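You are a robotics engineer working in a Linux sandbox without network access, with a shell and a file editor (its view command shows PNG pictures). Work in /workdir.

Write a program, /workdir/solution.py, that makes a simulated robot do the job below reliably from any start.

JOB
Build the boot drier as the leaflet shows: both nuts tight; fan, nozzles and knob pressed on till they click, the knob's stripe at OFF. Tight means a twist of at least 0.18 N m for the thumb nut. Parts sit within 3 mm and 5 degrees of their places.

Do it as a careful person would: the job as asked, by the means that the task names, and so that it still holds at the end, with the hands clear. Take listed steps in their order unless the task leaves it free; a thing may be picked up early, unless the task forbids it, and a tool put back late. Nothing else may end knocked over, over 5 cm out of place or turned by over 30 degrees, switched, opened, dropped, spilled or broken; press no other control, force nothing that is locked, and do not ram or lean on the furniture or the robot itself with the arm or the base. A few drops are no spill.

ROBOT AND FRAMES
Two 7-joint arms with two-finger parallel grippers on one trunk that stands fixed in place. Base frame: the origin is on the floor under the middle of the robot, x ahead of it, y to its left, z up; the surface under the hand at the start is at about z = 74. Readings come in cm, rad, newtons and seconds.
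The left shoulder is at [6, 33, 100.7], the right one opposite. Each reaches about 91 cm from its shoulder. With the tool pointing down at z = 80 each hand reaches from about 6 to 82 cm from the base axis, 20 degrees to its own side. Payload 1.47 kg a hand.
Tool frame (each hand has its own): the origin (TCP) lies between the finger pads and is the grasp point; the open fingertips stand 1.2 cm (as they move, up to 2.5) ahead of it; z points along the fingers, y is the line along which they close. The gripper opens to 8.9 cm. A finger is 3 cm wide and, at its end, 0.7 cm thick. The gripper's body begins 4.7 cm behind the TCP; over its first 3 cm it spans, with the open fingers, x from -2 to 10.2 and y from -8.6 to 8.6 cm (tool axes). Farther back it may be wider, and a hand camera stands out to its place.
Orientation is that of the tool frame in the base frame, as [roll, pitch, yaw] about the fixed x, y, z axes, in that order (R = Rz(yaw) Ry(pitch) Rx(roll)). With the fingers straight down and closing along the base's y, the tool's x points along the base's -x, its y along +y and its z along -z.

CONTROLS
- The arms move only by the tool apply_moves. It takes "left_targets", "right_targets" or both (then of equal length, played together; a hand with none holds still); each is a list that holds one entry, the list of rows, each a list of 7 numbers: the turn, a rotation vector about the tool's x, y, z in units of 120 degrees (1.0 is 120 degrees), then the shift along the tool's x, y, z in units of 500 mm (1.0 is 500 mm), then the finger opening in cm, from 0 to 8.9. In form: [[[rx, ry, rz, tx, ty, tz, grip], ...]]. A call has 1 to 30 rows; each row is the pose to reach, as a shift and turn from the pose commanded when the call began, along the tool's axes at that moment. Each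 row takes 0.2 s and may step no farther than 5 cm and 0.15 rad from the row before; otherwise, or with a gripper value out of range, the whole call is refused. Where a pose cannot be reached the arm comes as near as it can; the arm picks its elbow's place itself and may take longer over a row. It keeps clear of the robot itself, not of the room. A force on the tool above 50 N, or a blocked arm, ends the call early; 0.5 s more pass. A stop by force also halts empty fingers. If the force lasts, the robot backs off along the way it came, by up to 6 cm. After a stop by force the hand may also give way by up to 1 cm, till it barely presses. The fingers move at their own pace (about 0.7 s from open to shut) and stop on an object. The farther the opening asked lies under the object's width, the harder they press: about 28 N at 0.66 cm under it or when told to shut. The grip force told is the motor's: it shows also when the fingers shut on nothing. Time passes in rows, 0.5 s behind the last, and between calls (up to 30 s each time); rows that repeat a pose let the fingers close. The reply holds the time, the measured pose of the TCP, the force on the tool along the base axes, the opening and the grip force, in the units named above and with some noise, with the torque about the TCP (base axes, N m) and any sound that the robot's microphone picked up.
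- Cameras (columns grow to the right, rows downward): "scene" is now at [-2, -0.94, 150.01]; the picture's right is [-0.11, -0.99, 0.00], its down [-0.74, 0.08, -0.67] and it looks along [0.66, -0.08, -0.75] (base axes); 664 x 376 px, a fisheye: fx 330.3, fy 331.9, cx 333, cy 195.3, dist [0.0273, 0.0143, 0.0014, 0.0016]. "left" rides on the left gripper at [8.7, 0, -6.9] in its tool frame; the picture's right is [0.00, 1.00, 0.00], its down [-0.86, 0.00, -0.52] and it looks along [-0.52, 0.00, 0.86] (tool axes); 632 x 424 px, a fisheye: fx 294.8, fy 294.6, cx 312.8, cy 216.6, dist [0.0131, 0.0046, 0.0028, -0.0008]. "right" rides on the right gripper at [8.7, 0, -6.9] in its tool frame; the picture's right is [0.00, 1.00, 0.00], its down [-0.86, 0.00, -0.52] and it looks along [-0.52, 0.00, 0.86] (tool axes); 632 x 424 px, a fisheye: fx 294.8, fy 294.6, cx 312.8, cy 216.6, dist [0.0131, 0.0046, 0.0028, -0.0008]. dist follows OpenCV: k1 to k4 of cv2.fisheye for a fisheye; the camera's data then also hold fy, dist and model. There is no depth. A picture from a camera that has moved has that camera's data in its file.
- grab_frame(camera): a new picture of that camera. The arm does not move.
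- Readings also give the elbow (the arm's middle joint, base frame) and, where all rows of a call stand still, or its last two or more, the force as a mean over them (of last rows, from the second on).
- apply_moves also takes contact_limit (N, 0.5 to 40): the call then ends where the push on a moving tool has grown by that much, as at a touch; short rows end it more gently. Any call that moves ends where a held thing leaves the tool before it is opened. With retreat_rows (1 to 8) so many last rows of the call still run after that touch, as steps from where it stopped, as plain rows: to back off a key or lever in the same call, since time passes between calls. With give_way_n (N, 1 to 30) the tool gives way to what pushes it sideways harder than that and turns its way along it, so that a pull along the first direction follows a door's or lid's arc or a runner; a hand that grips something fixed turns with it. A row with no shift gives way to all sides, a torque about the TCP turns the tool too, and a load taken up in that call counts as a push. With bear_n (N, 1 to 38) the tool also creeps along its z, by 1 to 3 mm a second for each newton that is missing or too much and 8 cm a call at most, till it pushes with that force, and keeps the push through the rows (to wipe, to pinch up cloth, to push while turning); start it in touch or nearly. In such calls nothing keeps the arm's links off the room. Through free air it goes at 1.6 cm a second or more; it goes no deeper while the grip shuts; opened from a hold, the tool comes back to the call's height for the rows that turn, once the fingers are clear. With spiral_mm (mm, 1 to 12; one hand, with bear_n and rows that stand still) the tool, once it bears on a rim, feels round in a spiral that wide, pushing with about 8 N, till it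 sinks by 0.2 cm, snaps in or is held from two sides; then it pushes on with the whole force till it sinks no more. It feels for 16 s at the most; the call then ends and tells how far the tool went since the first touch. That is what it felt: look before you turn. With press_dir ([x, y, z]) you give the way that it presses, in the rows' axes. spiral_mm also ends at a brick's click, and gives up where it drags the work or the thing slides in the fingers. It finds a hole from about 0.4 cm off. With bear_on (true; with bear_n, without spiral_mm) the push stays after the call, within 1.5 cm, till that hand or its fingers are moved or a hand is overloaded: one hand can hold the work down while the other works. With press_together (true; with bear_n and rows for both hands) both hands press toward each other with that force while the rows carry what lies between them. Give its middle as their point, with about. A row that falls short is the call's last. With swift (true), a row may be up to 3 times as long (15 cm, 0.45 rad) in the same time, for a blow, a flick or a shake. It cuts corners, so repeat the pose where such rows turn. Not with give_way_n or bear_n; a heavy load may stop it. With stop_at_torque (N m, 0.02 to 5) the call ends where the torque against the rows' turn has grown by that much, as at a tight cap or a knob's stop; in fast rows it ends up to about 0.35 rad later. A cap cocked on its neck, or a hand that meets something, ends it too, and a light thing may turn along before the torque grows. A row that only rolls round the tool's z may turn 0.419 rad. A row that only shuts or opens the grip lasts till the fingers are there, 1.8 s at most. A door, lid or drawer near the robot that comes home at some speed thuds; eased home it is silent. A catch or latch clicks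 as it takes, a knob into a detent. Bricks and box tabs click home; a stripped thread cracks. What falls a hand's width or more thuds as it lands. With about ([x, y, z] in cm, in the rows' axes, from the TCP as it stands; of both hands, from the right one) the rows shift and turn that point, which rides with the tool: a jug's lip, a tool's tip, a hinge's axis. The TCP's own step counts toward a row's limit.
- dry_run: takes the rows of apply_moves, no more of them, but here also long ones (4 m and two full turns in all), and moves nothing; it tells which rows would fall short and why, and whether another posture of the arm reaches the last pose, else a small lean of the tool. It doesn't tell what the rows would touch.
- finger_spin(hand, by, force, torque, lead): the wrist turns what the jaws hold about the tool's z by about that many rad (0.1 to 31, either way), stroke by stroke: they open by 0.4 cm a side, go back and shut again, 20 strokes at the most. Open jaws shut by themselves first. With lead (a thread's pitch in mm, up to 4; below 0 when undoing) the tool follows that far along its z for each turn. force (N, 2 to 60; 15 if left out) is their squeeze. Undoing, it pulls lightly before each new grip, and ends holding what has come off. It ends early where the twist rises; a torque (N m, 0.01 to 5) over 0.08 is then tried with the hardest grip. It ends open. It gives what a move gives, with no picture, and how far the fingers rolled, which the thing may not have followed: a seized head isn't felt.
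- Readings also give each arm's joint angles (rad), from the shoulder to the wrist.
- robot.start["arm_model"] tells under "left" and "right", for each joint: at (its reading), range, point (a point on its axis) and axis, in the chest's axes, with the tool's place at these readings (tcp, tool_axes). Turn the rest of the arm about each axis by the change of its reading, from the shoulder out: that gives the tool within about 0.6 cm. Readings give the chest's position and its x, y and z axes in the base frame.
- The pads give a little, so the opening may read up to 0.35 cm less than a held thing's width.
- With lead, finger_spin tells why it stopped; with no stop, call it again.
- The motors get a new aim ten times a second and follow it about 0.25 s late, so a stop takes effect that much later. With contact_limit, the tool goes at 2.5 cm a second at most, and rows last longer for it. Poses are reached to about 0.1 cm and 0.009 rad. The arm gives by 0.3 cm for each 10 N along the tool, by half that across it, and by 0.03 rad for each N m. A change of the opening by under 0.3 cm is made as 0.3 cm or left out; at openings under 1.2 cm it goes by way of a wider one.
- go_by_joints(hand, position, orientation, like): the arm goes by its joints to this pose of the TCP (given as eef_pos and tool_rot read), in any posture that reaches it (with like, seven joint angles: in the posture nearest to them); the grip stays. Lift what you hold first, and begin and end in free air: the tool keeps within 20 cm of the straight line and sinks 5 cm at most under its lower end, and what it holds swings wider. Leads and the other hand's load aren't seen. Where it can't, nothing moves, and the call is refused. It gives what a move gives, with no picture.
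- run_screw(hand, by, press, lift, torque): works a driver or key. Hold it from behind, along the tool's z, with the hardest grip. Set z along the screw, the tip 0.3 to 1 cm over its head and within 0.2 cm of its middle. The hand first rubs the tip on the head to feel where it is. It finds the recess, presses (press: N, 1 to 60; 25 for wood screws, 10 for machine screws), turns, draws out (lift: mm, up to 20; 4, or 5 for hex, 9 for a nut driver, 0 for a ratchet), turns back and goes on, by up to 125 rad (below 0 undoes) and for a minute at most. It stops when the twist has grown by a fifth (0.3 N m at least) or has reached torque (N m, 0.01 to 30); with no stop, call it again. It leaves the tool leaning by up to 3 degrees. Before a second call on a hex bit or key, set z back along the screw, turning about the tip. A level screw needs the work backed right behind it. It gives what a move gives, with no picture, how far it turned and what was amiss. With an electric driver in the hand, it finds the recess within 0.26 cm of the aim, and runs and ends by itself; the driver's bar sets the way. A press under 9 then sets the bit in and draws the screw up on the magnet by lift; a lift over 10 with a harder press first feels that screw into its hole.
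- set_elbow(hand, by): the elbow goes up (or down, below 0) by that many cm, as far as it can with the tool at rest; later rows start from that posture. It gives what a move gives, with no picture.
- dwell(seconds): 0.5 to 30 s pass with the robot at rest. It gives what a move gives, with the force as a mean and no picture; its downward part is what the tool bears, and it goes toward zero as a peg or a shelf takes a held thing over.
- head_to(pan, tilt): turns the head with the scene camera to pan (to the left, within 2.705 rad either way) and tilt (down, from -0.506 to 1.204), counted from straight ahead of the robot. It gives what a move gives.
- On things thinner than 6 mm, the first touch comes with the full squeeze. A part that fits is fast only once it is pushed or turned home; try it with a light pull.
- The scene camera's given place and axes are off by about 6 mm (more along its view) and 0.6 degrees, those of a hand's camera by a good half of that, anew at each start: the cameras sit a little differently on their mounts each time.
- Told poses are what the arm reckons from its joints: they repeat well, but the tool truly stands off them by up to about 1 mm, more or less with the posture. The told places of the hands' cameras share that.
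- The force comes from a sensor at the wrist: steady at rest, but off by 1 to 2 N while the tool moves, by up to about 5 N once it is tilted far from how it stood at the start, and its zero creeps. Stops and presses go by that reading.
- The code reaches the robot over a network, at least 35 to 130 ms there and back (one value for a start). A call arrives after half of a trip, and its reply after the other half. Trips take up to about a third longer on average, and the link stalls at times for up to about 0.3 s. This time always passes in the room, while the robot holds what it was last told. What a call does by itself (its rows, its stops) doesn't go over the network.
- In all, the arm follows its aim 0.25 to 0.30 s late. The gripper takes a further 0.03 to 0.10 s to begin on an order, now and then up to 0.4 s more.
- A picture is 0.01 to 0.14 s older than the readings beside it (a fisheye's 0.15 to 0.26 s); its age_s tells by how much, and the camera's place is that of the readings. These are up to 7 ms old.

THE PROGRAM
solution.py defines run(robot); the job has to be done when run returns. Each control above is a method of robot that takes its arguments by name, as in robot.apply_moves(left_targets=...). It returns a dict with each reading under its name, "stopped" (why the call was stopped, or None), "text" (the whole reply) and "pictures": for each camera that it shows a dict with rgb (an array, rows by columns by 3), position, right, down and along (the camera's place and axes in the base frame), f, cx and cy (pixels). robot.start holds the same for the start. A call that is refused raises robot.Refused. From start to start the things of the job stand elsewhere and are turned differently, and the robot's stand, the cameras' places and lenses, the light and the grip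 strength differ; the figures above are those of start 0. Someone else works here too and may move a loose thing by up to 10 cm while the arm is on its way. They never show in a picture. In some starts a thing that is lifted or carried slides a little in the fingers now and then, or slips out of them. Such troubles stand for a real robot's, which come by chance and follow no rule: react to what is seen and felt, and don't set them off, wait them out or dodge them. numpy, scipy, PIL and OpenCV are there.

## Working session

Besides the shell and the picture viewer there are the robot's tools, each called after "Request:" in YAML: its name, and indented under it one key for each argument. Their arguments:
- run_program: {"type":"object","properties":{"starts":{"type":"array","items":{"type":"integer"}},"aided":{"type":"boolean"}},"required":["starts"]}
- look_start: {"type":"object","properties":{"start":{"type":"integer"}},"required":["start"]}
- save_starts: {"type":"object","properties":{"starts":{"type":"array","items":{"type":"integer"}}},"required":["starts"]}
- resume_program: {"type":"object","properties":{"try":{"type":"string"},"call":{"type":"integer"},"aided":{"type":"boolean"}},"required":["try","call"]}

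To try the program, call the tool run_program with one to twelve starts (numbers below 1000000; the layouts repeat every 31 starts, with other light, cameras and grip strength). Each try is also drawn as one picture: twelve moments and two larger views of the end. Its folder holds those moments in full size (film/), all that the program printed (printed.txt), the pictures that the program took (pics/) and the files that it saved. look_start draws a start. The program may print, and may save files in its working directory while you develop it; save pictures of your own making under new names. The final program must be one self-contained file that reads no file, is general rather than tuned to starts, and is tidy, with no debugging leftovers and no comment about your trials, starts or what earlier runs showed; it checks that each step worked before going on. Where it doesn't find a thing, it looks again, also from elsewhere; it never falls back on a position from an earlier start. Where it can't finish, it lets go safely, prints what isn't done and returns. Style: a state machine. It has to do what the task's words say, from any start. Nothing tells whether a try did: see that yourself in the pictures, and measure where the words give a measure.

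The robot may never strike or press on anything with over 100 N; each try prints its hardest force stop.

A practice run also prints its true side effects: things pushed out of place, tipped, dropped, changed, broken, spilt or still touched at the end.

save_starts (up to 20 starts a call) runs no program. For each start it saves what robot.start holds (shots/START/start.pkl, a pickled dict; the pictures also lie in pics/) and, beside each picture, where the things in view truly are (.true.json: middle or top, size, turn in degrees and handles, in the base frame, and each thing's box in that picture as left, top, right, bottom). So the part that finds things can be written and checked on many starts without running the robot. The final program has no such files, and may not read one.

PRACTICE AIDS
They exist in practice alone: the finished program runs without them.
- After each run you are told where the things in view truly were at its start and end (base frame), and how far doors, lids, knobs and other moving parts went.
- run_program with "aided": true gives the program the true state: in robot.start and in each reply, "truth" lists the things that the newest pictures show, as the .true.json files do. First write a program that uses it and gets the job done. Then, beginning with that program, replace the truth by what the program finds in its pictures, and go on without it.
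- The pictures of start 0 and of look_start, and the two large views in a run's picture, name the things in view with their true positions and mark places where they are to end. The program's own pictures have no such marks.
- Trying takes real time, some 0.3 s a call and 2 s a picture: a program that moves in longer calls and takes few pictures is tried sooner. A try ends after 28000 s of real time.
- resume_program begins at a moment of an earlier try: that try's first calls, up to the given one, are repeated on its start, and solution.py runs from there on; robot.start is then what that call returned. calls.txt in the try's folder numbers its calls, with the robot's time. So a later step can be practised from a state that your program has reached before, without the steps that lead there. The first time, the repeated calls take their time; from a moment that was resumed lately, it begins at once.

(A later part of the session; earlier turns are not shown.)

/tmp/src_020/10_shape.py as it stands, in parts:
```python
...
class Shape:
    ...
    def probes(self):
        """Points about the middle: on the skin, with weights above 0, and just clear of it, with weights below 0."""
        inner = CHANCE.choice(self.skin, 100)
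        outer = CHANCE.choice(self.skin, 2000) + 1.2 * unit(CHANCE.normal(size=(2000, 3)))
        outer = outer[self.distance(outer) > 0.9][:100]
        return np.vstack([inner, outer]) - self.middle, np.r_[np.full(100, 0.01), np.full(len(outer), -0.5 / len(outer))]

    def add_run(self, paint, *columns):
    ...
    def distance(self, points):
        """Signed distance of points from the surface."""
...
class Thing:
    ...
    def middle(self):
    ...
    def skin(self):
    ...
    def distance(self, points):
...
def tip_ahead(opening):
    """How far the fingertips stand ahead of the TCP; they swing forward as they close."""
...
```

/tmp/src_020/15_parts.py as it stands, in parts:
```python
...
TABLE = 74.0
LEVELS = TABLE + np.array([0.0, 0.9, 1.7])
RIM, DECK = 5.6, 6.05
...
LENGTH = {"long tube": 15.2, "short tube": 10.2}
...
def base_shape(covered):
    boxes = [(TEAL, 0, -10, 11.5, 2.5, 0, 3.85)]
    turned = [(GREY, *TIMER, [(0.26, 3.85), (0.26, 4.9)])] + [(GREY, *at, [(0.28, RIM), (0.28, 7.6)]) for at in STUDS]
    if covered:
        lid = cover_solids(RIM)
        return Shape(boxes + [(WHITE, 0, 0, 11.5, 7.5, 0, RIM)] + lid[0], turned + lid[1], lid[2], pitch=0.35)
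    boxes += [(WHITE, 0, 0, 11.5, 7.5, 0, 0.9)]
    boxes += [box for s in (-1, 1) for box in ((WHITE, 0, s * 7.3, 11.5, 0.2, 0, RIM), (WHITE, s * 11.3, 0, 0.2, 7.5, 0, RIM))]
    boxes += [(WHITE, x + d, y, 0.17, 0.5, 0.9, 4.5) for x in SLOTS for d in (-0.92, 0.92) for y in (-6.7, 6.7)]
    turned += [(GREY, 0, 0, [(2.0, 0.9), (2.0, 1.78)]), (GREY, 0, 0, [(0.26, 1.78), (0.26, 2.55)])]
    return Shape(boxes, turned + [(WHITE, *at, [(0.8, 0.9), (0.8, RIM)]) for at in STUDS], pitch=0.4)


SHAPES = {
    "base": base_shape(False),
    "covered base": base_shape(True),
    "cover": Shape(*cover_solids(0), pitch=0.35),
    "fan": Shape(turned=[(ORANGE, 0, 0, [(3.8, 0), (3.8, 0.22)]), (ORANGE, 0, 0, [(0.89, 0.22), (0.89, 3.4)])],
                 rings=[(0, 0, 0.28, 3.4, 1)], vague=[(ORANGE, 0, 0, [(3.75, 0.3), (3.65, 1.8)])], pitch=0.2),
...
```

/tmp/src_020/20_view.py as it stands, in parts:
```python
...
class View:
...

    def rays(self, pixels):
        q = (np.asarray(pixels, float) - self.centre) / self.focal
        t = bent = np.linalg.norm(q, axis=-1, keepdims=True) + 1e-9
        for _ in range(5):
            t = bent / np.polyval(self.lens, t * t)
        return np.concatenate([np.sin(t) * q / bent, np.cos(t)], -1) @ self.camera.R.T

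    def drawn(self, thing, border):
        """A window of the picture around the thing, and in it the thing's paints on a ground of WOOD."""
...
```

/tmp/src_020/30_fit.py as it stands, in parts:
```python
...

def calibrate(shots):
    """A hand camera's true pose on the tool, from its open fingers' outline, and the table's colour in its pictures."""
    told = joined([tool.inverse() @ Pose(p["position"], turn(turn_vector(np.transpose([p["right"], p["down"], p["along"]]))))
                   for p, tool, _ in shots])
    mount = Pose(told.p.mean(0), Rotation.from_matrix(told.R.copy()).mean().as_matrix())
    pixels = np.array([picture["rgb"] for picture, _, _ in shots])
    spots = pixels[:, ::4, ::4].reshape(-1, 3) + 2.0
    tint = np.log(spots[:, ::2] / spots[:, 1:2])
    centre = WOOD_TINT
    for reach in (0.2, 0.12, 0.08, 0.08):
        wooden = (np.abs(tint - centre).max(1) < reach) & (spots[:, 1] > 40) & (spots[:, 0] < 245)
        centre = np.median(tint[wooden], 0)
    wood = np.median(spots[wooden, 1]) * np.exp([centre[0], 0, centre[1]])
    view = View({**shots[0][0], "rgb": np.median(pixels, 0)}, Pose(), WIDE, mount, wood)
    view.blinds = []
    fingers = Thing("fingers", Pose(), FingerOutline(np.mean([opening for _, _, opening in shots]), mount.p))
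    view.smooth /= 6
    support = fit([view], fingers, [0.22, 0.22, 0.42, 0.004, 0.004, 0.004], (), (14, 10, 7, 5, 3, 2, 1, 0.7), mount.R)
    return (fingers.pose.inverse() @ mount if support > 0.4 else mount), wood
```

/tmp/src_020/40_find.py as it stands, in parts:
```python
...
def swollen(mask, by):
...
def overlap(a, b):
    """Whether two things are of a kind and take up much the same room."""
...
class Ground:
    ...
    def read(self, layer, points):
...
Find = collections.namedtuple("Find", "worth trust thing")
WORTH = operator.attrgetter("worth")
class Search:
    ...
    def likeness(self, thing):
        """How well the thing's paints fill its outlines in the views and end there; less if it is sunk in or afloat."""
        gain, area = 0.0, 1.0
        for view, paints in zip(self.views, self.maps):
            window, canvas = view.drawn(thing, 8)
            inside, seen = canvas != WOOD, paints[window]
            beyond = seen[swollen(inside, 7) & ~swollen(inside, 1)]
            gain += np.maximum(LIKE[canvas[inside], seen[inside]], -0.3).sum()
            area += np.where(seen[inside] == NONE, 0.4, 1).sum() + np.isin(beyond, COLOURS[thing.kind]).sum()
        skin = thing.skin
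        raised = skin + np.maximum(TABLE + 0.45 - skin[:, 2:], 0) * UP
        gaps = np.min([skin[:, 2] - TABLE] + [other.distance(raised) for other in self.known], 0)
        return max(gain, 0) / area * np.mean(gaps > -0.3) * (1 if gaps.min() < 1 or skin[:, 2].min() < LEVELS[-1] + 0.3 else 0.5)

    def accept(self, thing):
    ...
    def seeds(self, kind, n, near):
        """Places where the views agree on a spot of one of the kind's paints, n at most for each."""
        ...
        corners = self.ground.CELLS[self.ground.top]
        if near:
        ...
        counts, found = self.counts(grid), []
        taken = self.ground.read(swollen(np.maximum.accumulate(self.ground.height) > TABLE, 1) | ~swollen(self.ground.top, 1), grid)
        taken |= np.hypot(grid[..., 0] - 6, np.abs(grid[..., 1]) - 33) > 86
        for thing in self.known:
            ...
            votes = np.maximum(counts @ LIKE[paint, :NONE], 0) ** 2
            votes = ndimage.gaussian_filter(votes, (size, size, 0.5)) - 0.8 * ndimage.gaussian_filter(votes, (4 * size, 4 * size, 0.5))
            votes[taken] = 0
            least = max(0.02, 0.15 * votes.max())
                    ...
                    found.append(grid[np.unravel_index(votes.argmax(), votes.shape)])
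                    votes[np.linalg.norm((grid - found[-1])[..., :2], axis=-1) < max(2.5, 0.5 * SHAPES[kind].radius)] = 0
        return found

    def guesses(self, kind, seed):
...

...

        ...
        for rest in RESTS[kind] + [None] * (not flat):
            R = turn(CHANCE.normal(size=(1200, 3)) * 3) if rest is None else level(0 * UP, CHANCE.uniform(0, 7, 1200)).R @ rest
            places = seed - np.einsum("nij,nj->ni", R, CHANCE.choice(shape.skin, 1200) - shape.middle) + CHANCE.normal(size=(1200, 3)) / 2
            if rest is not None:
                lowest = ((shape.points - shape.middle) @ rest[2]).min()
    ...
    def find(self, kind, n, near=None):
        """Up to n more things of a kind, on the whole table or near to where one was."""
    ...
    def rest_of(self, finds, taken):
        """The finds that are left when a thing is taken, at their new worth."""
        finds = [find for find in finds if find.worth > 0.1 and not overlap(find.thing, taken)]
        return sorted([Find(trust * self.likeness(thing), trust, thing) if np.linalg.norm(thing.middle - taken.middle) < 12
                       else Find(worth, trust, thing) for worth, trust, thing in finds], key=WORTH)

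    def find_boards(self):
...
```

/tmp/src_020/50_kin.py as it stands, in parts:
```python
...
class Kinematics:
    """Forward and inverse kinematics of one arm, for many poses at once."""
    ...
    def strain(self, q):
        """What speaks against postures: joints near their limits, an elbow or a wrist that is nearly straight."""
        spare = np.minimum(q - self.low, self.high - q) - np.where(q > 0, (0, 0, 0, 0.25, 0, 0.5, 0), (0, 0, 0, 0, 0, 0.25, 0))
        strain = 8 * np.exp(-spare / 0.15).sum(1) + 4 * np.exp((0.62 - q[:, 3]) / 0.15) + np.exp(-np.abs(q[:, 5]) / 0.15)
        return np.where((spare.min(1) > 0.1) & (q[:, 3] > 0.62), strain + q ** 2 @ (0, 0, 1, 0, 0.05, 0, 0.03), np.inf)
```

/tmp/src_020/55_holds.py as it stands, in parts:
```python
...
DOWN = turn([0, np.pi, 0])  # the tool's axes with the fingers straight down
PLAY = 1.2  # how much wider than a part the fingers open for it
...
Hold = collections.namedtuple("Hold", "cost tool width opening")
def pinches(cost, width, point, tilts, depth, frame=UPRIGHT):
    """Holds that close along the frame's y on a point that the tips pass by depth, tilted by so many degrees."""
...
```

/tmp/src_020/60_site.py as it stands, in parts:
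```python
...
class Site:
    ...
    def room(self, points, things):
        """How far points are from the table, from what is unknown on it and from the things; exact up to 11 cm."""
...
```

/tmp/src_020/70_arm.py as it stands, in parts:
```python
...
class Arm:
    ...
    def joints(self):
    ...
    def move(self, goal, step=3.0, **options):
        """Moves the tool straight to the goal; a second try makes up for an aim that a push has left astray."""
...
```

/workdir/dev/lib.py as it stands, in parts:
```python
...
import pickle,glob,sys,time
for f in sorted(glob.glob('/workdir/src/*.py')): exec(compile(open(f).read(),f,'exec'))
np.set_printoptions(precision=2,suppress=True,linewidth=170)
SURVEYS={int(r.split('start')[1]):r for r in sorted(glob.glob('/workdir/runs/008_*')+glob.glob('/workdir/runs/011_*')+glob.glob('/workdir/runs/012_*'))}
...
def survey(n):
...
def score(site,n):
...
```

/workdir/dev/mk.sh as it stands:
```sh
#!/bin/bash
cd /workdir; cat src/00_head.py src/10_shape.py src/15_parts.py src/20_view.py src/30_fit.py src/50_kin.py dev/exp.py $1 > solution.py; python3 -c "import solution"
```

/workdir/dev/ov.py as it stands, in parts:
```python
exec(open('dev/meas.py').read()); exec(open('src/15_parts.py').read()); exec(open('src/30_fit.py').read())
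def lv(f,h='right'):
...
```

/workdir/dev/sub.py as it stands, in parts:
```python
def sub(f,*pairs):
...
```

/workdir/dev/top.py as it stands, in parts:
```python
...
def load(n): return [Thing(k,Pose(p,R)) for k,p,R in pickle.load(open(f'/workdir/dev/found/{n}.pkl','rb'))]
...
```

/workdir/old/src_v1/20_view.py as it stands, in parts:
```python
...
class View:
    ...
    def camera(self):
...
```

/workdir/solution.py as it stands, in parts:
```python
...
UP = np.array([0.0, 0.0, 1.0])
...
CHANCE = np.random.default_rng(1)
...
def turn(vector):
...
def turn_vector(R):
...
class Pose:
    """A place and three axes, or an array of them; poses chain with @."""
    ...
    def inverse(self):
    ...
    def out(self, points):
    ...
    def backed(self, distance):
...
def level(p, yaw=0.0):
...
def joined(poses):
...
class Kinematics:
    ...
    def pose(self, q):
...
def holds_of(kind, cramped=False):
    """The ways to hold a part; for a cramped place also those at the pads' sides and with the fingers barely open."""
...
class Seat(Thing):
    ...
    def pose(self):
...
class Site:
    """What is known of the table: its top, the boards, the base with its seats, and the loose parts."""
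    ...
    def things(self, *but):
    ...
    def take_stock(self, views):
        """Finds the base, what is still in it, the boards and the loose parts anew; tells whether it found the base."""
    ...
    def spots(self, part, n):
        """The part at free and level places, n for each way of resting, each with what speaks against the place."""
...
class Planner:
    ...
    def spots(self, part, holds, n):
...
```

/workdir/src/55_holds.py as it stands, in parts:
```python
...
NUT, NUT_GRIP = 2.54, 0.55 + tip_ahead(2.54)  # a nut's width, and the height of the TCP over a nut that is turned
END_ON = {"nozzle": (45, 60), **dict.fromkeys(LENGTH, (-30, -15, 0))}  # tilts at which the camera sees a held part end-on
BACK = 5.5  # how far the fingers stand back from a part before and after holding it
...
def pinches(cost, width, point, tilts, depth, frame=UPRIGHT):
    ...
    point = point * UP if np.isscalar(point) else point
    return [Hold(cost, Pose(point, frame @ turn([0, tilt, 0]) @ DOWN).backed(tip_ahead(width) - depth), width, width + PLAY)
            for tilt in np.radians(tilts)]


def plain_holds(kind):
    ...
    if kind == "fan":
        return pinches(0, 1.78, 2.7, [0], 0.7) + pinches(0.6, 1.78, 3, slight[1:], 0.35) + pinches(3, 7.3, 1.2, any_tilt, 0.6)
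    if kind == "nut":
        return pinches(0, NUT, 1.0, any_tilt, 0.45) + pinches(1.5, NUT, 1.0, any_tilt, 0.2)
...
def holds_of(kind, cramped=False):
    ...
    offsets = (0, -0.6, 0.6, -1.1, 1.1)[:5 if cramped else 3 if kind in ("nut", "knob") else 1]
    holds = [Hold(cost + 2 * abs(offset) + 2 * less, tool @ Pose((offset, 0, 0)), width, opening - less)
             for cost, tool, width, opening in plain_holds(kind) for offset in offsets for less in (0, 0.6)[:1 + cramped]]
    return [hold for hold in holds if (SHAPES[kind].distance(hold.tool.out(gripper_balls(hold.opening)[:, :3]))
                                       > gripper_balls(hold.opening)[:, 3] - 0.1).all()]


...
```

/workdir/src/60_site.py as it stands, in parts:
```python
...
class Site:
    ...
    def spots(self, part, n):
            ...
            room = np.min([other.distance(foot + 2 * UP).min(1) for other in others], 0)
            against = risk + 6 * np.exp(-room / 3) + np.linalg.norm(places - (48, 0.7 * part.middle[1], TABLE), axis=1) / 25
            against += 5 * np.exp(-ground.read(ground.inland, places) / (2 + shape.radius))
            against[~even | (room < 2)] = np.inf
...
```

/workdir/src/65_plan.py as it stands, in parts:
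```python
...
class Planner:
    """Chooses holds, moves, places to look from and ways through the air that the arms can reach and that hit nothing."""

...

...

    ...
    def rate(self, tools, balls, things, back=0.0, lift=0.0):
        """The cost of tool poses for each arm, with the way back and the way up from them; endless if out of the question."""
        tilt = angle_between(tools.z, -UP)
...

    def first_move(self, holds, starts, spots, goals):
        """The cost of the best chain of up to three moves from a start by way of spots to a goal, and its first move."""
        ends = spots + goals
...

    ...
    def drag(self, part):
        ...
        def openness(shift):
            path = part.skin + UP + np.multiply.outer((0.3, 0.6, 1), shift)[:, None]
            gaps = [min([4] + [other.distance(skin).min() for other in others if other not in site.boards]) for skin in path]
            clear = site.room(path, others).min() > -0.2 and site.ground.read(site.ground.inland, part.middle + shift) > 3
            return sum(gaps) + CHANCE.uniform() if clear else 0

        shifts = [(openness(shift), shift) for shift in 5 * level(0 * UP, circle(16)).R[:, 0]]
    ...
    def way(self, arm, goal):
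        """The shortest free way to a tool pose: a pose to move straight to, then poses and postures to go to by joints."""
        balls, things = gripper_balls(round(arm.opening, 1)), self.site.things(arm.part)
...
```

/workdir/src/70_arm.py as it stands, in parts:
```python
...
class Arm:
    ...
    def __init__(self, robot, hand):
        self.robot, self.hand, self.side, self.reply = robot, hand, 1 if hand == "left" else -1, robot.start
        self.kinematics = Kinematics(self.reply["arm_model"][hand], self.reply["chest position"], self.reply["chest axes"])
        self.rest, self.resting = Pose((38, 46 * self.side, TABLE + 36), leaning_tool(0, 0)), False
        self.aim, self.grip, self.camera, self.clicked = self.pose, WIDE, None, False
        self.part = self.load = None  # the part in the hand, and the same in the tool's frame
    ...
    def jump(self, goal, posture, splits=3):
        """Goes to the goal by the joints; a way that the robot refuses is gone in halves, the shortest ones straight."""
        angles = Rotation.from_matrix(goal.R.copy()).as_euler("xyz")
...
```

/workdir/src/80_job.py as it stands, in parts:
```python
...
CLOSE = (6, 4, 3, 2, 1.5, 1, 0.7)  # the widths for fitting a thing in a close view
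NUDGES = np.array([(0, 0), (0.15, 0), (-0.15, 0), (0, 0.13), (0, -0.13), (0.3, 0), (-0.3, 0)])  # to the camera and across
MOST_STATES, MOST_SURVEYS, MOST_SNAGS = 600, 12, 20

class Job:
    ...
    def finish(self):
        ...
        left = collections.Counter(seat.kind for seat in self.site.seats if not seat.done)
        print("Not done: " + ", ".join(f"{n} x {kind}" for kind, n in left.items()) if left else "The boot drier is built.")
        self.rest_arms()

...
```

```bash
cd /workdir; cp -r src /tmp/src_pretidy; cat dev/sub.py; cat > /tmp/tidy.py <<'EOF'
exec(open('/workdir/dev/sub.py').read())
import os
os.chdir('/workdir')
def s(f,old,new):
    p='src/'+f; t=open(p).read(); assert t.count(old)==1,(f,old,t.count(old)); open(p,'w').write(t.replace(old,new))
s('10_shape.py','''        return np.vstack([inner, outer]) - self.middle, np.r_[np.full(100, 0.01), np.full(len(outer), -0.5 / len(outer))]
''','''        weights = np.r_[np.full(100, 0.01), np.full(len(outer), -0.5 / len(outer))]
        return np.vstack([inner, outer]) - self.middle, weights
''')
s('15_parts.py','''    boxes += [box for s in (-1, 1) for box in ((WHITE, 0, s * 7.3, 11.5, 0.2, 0, RIM), (WHITE, s * 11.3, 0, 0.2, 7.5, 0, RIM))]
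''','''    for side in (-1, 1):
        boxes += [(WHITE, 0, side * 7.3, 11.5, 0.2, 0, RIM), (WHITE, side * 11.3, 0, 0.2, 7.5, 0, RIM)]
''')
s('30_fit.py','''    told = joined([tool.inverse() @ Pose(p["position"], turn(turn_vector(np.transpose([p["right"], p["down"], p["along"]]))))
                   for p, tool, _ in shots])
''','''    told = joined([tool.inverse() @ told_camera(picture) for picture, tool, _ in shots])
''')
s('30_fit.py','''def calibrate(shots):''','''def told_camera(picture):
    axes = np.transpose([picture["right"], picture["down"], picture["along"]])
    return Pose(picture["position"], turn(turn_vector(axes)))


def calibrate(shots):''')
s('40_find.py','''        return max(gain, 0) / area * np.mean(gaps > -0.3) * (1 if gaps.min() < 1 or skin[:, 2].min() < LEVELS[-1] + 0.3 else 0.5)
''','''        borne = gaps.min() < 1 or skin[:, 2].min() < LEVELS[-1] + 0.3
        return max(gain, 0) / area * np.mean(gaps > -0.3) * (1 if borne else 0.5)
''')
s('40_find.py','''        taken = self.ground.read(swollen(np.maximum.accumulate(self.ground.height) > TABLE, 1) | ~swollen(self.ground.top, 1), grid)
''','''        cluttered = swollen(np.maximum.accumulate(self.ground.height) > TABLE, 1)
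        taken = self.ground.read(cluttered | ~swollen(self.ground.top, 1), grid)
''')
s('40_find.py','''            votes = ndimage.gaussian_filter(votes, (size, size, 0.5)) - 0.8 * ndimage.gaussian_filter(votes, (4 * size, 4 * size, 0.5))
''','''            spot, around = (ndimage.gaussian_filter(votes, (blur, blur, 0.5)) for blur in (size, 4 * size))
            votes = spot - 0.8 * around
''')
s('40_find.py','''                    votes[np.linalg.norm((grid - found[-1])[..., :2], axis=-1) < max(2.5, 0.5 * SHAPES[kind].radius)] = 0
''','''                    away = np.linalg.norm((grid - found[-1])[..., :2], axis=-1)
                    votes[away < max(2.5, 0.5 * SHAPES[kind].radius)] = 0
''')
s('40_find.py','''            R = turn(CHANCE.normal(size=(1200, 3)) * 3) if rest is None else level(0 * UP, CHANCE.uniform(0, 7, 1200)).R @ rest
            places = seed - np.einsum("nij,nj->ni", R, CHANCE.choice(shape.skin, 1200) - shape.middle) + CHANCE.normal(size=(1200, 3)) / 2
''','''            if rest is None:
                R = turn(CHANCE.normal(size=(1200, 3)) * 3)
            else:
                R = level(0 * UP, CHANCE.uniform(0, 7, 1200)).R @ rest
            places = seed - np.einsum("nij,nj->ni", R, CHANCE.choice(shape.skin, 1200) - shape.middle)
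            places += CHANCE.normal(size=(1200, 3)) / 2
''')
s('40_find.py','''        finds = [find for find in finds if find.worth > 0.1 and not overlap(find.thing, taken)]
        return sorted([Find(trust * self.likeness(thing), trust, thing) if np.linalg.norm(thing.middle - taken.middle) < 12
                       else Find(worth, trust, thing) for worth, trust, thing in finds], key=WORTH)
''','''        left = []
        for worth, trust, thing in finds:
            if worth > 0.1 and not overlap(thing, taken):
                near = np.linalg.norm(thing.middle - taken.middle) < 12
                left.append(Find(trust * self.likeness(thing) if near else worth, trust, thing))
        return sorted(left, key=WORTH)
''')
s('50_kin.py','''        spare = np.minimum(q - self.low, self.high - q) - np.where(q > 0, (0, 0, 0, 0.25, 0, 0.5, 0), (0, 0, 0, 0, 0, 0.25, 0))
        strain = 8 * np.exp(-spare / 0.15).sum(1) + 4 * np.exp((0.62 - q[:, 3]) / 0.15) + np.exp(-np.abs(q[:, 5]) / 0.15)
        return np.where((spare.min(1) > 0.1) & (q[:, 3] > 0.62), strain + q ** 2 @ (0, 0, 1, 0, 0.05, 0, 0.03), np.inf)
''','''        reserve = np.where(q > 0, (0, 0, 0, 0.25, 0, 0.5, 0), (0, 0, 0, 0, 0, 0.25, 0))
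        spare, elbow, wrist = np.minimum(q - self.low, self.high - q) - reserve, q[:, 3] - 0.62, np.abs(q[:, 5])
        strain = 8 * np.exp(-spare / 0.15).sum(1) + 4 * np.exp(-elbow / 0.15) + np.exp(-wrist / 0.15)
        return np.where((spare.min(1) > 0.1) & (elbow > 0), strain + q ** 2 @ (0, 0, 1, 0, 0.05, 0, 0.03), np.inf)
''')
s('55_holds.py','''END_ON = {"nozzle": (45, 60), **dict.fromkeys(LENGTH, (-30, -15, 0))}  # tilts at which the camera sees a held part end-on''',
'''END_ON = {"nozzle": (45, 60), **dict.fromkeys(LENGTH, (-30, -15, 0))}  # tilts that show a held part's end to the camera''')
s('55_holds.py','''    return [Hold(cost, Pose(point, frame @ turn([0, tilt, 0]) @ DOWN).backed(tip_ahead(width) - depth), width, width + PLAY)
            for tilt in np.radians(tilts)]
''','''    tools = [Pose(point, frame @ turn([0, tilt, 0]) @ DOWN) for tilt in np.radians(tilts)]
    return [Hold(cost, tool.backed(tip_ahead(width) - depth), width, width + PLAY) for tool in tools]
''')
s('55_holds.py','''        return pinches(0, 1.78, 2.7, [0], 0.7) + pinches(0.6, 1.78, 3, slight[1:], 0.35) + pinches(3, 7.3, 1.2, any_tilt, 0.6)
''','''        hub = pinches(0, 1.78, 2.7, [0], 0.7) + pinches(0.6, 1.78, 3, slight[1:], 0.35)
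        return hub + pinches(3, 7.3, 1.2, any_tilt, 0.6)
''')
s('55_holds.py','''    holds = [Hold(cost + 2 * abs(offset) + 2 * less, tool @ Pose((offset, 0, 0)), width, opening - less)
             for cost, tool, width, opening in plain_holds(kind) for offset in offsets for less in (0, 0.6)[:1 + cramped]]
''','''    changes = list(itertools.product(offsets, (0, 0.6)[:1 + cramped]))
    holds = [Hold(cost + 2 * abs(offset) + 2 * less, tool @ Pose((offset, 0, 0)), width, opening - less)
             for cost, tool, width, opening in plain_holds(kind) for offset, less in changes]
''')
s('60_site.py','''            against = risk + 6 * np.exp(-room / 3) + np.linalg.norm(places - (48, 0.7 * part.middle[1], TABLE), axis=1) / 25
''','''            remote = np.linalg.norm(places - (48, 0.7 * part.middle[1], TABLE), axis=1)
            against = risk + 6 * np.exp(-room / 3) + remote / 25
''')
s('65_plan.py','''"""Chooses holds, moves, places to look from and ways through the air that the arms can reach and that hit nothing."""''',
'''"""Chooses holds, moves, places to look from and ways through the air that are in reach and hit nothing."""''')
s('65_plan.py','''"""The cost of tool poses for each arm, with the way back and the way up from them; endless if out of the question."""''',
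'''"""The cost of tool poses for each arm, with the way back and the way up from them; endless if ruled out."""''')
s('65_plan.py','''"""The cost of the best chain of up to three moves from a start by way of spots to a goal, and its first move."""''',
'''"""The cost of the best chain of up to three moves from a start over spots to a goal, and its first move."""''')
s('65_plan.py','''            gaps = [min([4] + [other.distance(skin).min() for other in others if other not in site.boards]) for skin in path]
            clear = site.room(path, others).min() > -0.2 and site.ground.read(site.ground.inland, part.middle + shift) > 3
            return sum(gaps) + CHANCE.uniform() if clear else 0
''','''            if site.room(path, others).min() <= -0.2 or site.ground.read(site.ground.inland, part.middle + shift) <= 3:
                return 0
            gaps = [[other.distance(skin).min() for other in others if other not in site.boards] for skin in path]
            return sum(min([4] + each) for each in gaps) + CHANCE.uniform()
''')
s('65_plan.py','''"""The shortest free way to a tool pose: a pose to move straight to, then poses and postures to go to by joints."""''',
'''"""The shortest free way to a tool pose: a pose to move straight to, then poses and postures for the joints."""''')
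s('70_arm.py','''        self.kinematics = Kinematics(self.reply["arm_model"][hand], self.reply["chest position"], self.reply["chest axes"])
''','''        self.kinematics = Kinematics(self.reply["arm_model"][hand], self.reply["chest position"],
                                     self.reply["chest axes"])
''')
s('70_arm.py','''"""Goes to the goal by the joints; a way that the robot refuses is gone in halves, the shortest ones straight."""''',
'''"""Goes to the goal by the joints; a way that the robot refuses is gone in halves, the shortest straight."""''')
s('80_job.py','''NUDGES = np.array([(0, 0), (0.15, 0), (-0.15, 0), (0, 0.13), (0, -0.13), (0.3, 0), (-0.3, 0)])  # to the camera and across
''','''# How far each try at a seat aims aside: toward the camera, and along the line on which the fingers close.
NUDGES = np.array([(0, 0), (0.15, 0), (-0.15, 0), (0, 0.13), (0, -0.13), (0.3, 0), (-0.3, 0)])
''')
s('80_job.py','''        print("Not done: " + ", ".join(f"{n} x {kind}" for kind, n in left.items()) if left else "The boot drier is built.")
''','''        missing = ", ".join(f"{n} x {kind}" for kind, n in left.items())
        print(f"Not done: {missing}" if missing else "The boot drier is built.")
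''')
EOF
python3 /tmp/tidy.py; awk 'length>120{print FILENAME":"FNR": "$0}' src/*.py; python3 dev/build.py final; python3 -m pyflakes solution.py 2>&1 | head; cat dev/t2.py; cat dev/lib.py | head -40
```

```text
def sub(f,*pairs):
    f='/workdir/'+f; s=open(f).read()
    for a,b in zip(pairs[::2],pairs[1::2]):
        assert s.count(a)==1,(f,a,s.count(a))
        s=s.replace(a,b)
    open(f,'w').write(s)
1922 lines
python3.13: No module named pyflakes
exec(open('/workdir/dev/lib.py').read())
for a in sys.argv[1:]:
    t0=time.time(); n=int(a.split('start')[-1]); V=runsurvey(a) if 'start' in a else survey(n)[0]
    site=Site(); site.take_stock(V); print(a,f'{time.time()-t0:.0f}s',score(site,n),flush=True)
import os
os.environ["OMP_NUM_THREADS"]=os.environ["OPENBLAS_NUM_THREADS"]="1"
import pickle,glob,sys,time
for f in sorted(glob.glob('/workdir/src/*.py')): exec(compile(open(f).read(),f,'exec'))
np.set_printoptions(precision=2,suppress=True,linewidth=170)
SURVEYS={int(r.split('start')[1]):r for r in sorted(glob.glob('/workdir/runs/008_*')+glob.glob('/workdir/runs/011_*')+glob.glob('/workdir/runs/012_*'))}
NAMES={'boot drier base':'base','charcoal filter':'filter','drier cover':'cover','short air tube':'short tube','long air tube':'long tube','fan wheel':'fan','thumb nut':'nut','air nozzle':'nozzle','timer knob':'knob'}
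def shot(f,h):
    d=pickle.load(open(f,'rb')); l=d['last']
    return d['pic'],Pose(l[h+'_eef_pos'],Rotation.from_euler('xyz',l[h+'_tool_rot']).as_matrix()),l[h+'_gripper_width']
def survey(n):
    V=[];cal={}
    for h in HANDS:
        S=[shot(f,h) for f in sorted(glob.glob(f'{SURVEYS[n]}/{h[0]}_*.pkl'))]; cal[h]=calibrate(S); V+=[View(*s,*cal[h]) for s in S]
    return V,cal
def truths(n): return [(NAMES[t['name']],np.array(t['centre']),t['yaw'],t['tilt']) for t in pickle.load(open(f'/workdir/shots/{n%31}/all.pkl','rb')) if t['name'] in NAMES]
PAL=np.array([(80,130,170),(50,70,110),(0,128,255),(0,255,255),(0,0,255),(200,180,0),(0,255,0),(255,255,255),(150,150,150),(50,50,50),(120,0,120)],np.uint8)
def overlay(v,things,zoom=2,box=None,gam=.75,at=None):
    im=(255*(v.rgb[...,::-1]/255.)**gam).astype(np.uint8); im=cv2.resize(im,None,fx=zoom,fy=zoom,interpolation=cv2.INTER_CUBIC)
    for th in things:
        W=th.pose.out(th.shape.edges(th.pose.into(v.camera.p))[0]); W=W[v.shows(W,[o for o in things if o is not th and 'board' not in o.kind])]
        for p in (v.pixels(W)+.5)*zoom-.5: cv2.circle(im,(int(p[0]*16),int(p[1]*16)),12,(255,0,255),-1,cv2.LINE_AA,4)
    if box:
        c=(v.pixels(things[0].middle if at is None else np.array(at,float))+.5)*zoom; im=cv2.getRectSubPix(im,box,(float(c[0]),float(c[1])))
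    return im
import io,zlib
class _U(pickle.Unpickler):
    def persistent_load(s,p): return None if p[0]=='robot' else SHAPES[p[1]] if p[0]=='shape' else globals()[p[1]]
def undump(f):
    o=_U(io.BytesIO(zlib.decompress(open(f,'rb').read()))).load()
    if isinstance(o,Job) and 'goal' in o.__dict__:
        for s in o.site.seats: s.fast=s.__dict__['done']
        if o.move and o.move.seat:
            inv=o.move.seat.pose.inverse(); g=inv@o.move.goal; o.move=o.move._replace(goal=Pose(LEAFLET[o.move.seat.kind].rest*UP,level(0*UP,g.yaw).R)); o.tries=0
    return o
def rundir(r): return r if '/' in r else glob.glob(f'/workdir/runs/{r}')[0]
def loadview(r,n):
    r=rundir(r); d=undump(f'{r}/v{n:04d}.pk'); vs=sorted(glob.glob(r+'/v*.pk')); f=sorted(glob.glob(r+'/pics/*.png'),key=lambda f:int(os.path.basename(f).split('_')[0]))[-len(vs):][vs.index(f'{r}/v{n:04d}.pk')]
    pic={**d['pic'],'rgb':cv2.imread(f)[...,::-1].copy()}
    v=View(pic,d['tool'],d['opening'],*(d['camera'] or loadstate(r,60).arms[HANDS.index(d['hand'])].camera)); v.d=d; v.pic=pic; return v
```

```bash
cd /workdir; sed 's#/workdir/src/#/tmp/src_pretidy/#' dev/lib.py > /tmp/lib_old.py; cat > /tmp/eq.py <<'EOF'
import sys
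exec(open(sys.argv[1]).read())
V=survey(7)[0]
site=Site(); site.take_stock(V)
import hashlib
out=[np.round(t.pose.p,5).tolist() for t in site.things()]
for k in ('fan','nut','knob','nozzle','filter'):
    out.append([ (h.cost,np.round(h.tool.p,6).tolist(),h.opening) for h in holds_of(k,k=='nut')])
out.append([(np.round(t.pose.p,5).tolist(),round(float(a),6)) for t,a in site.spots(site.loose[1],3)])
st=pickle.load(open('/workdir/shots/7/start.pkl','rb'))
K=Kinematics(st['arm_model']['left'],st['chest position'],st['chest axes'])
out.append(np.round(K.strain(np.random.default_rng(0).normal(size=(50,7))*0.5+[0,0,0,1.5,0,1,0]),6).tolist())
print(hashlib.md5(repr(out).encode()).hexdigest(), score(site,7))
EOF
(python3 /tmp/eq.py /tmp/lib_old.py &  python3 /tmp/eq.py dev/lib.py; wait); python3 - <<'EOF'
import ast,re
src=open('/workdir/solution.py').read(); t=ast.parse(src)
names=[n.name for n in ast.walk(t) if isinstance(n,(ast.FunctionDef,ast.ClassDef))]+[x.id for n in t.body if isinstance(n,ast.Assign) for tg in n.targets for x in ast.walk(tg) if isinstance(x,ast.Name)]
for n in set(names):
    if len(re.findall(r'\b'+n+r'\b',src))<2: print('unused',n)
print(max(map(len,src.split('\n'))))
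EOF
grep -n "truth\|open(\|pickle\|import " solution.py
```

```text
unused rays
unused __matmul__
unused __len__
unused __getitem__
120
6:import collections
7:import functools
8:import itertools
9:import operator
11:import cv2
12:import numpy as np
13:from scipy import ndimage
14:from scipy.spatial.transform import RotationTraceback (most recent call last):
  File "/tmp/eq.py", line 3, in <module>
    V=survey(7)[0]
      ~~~~~~^^^
  File "<string>", line 14, in survey
KeyError: 7
Traceback (most recent call last):
  File "/tmp/eq.py", line 3, in <module>
    V=survey(7)[0]
      ~~~~~~^^^
  File "<string>", line 14, in survey
KeyError: 7
```

```bash
cd /workdir; grep -ln "\.rays(" dev/*.py; python3 - <<'EOF'
exec(open('/workdir/dev/sub.py').read())
sub('src/20_view.py','''    def rays(self, pixels):
        q = (np.asarray(pixels, float) - self.centre) / self.focal
        t = bent = np.linalg.norm(q, axis=-1, keepdims=True) + 1e-9
        for _ in range(5):
            t = bent / np.polyval(self.lens, t * t)
        return np.concatenate([np.sin(t) * q / bent, np.cos(t)], -1) @ self.camera.R.T

''','')
exec(open('/workdir/dev/lib.py').read()); print(sorted(SURVEYS))
EOF
ls shots | head -50 | tr '\n' ' '
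```

```text
[31, 32, 33, 34, 35, 36, 37, 38, 39, 40, 41, 42, 43, 44, 45, 46, 47, 49, 50, 51, 53, 55, 56, 57, 58, 59, 60]
0 1 10 11 12 13 14 15 16 17 18 19 2 20 21 22 23 24 25 26 27 28 29 3 30 4 5 6 7 8 9 
```

```bash
cd /workdir; sed -i 's/survey(7)/survey(38)/; s/score(site,7)/score(site,38)/' /tmp/eq.py; (python3 /tmp/eq.py /tmp/lib_old.py &  python3 /tmp/eq.py dev/lib.py; wait); python3 dev/build.py final
```

```text
002bddeba5d2fb4114b5b8d14ad8449b n=15 worst 0.22 nozzle at [ 48.79 -10.89  77.3 ] err 0.90 tilt 0 vs 180
002bddeba5d2fb4114b5b8d14ad8449b n=15 worst 0.22 nozzle at [ 48.79 -10.89  77.3 ] err 0.90 tilt 0 vs 180
1915 lines
```

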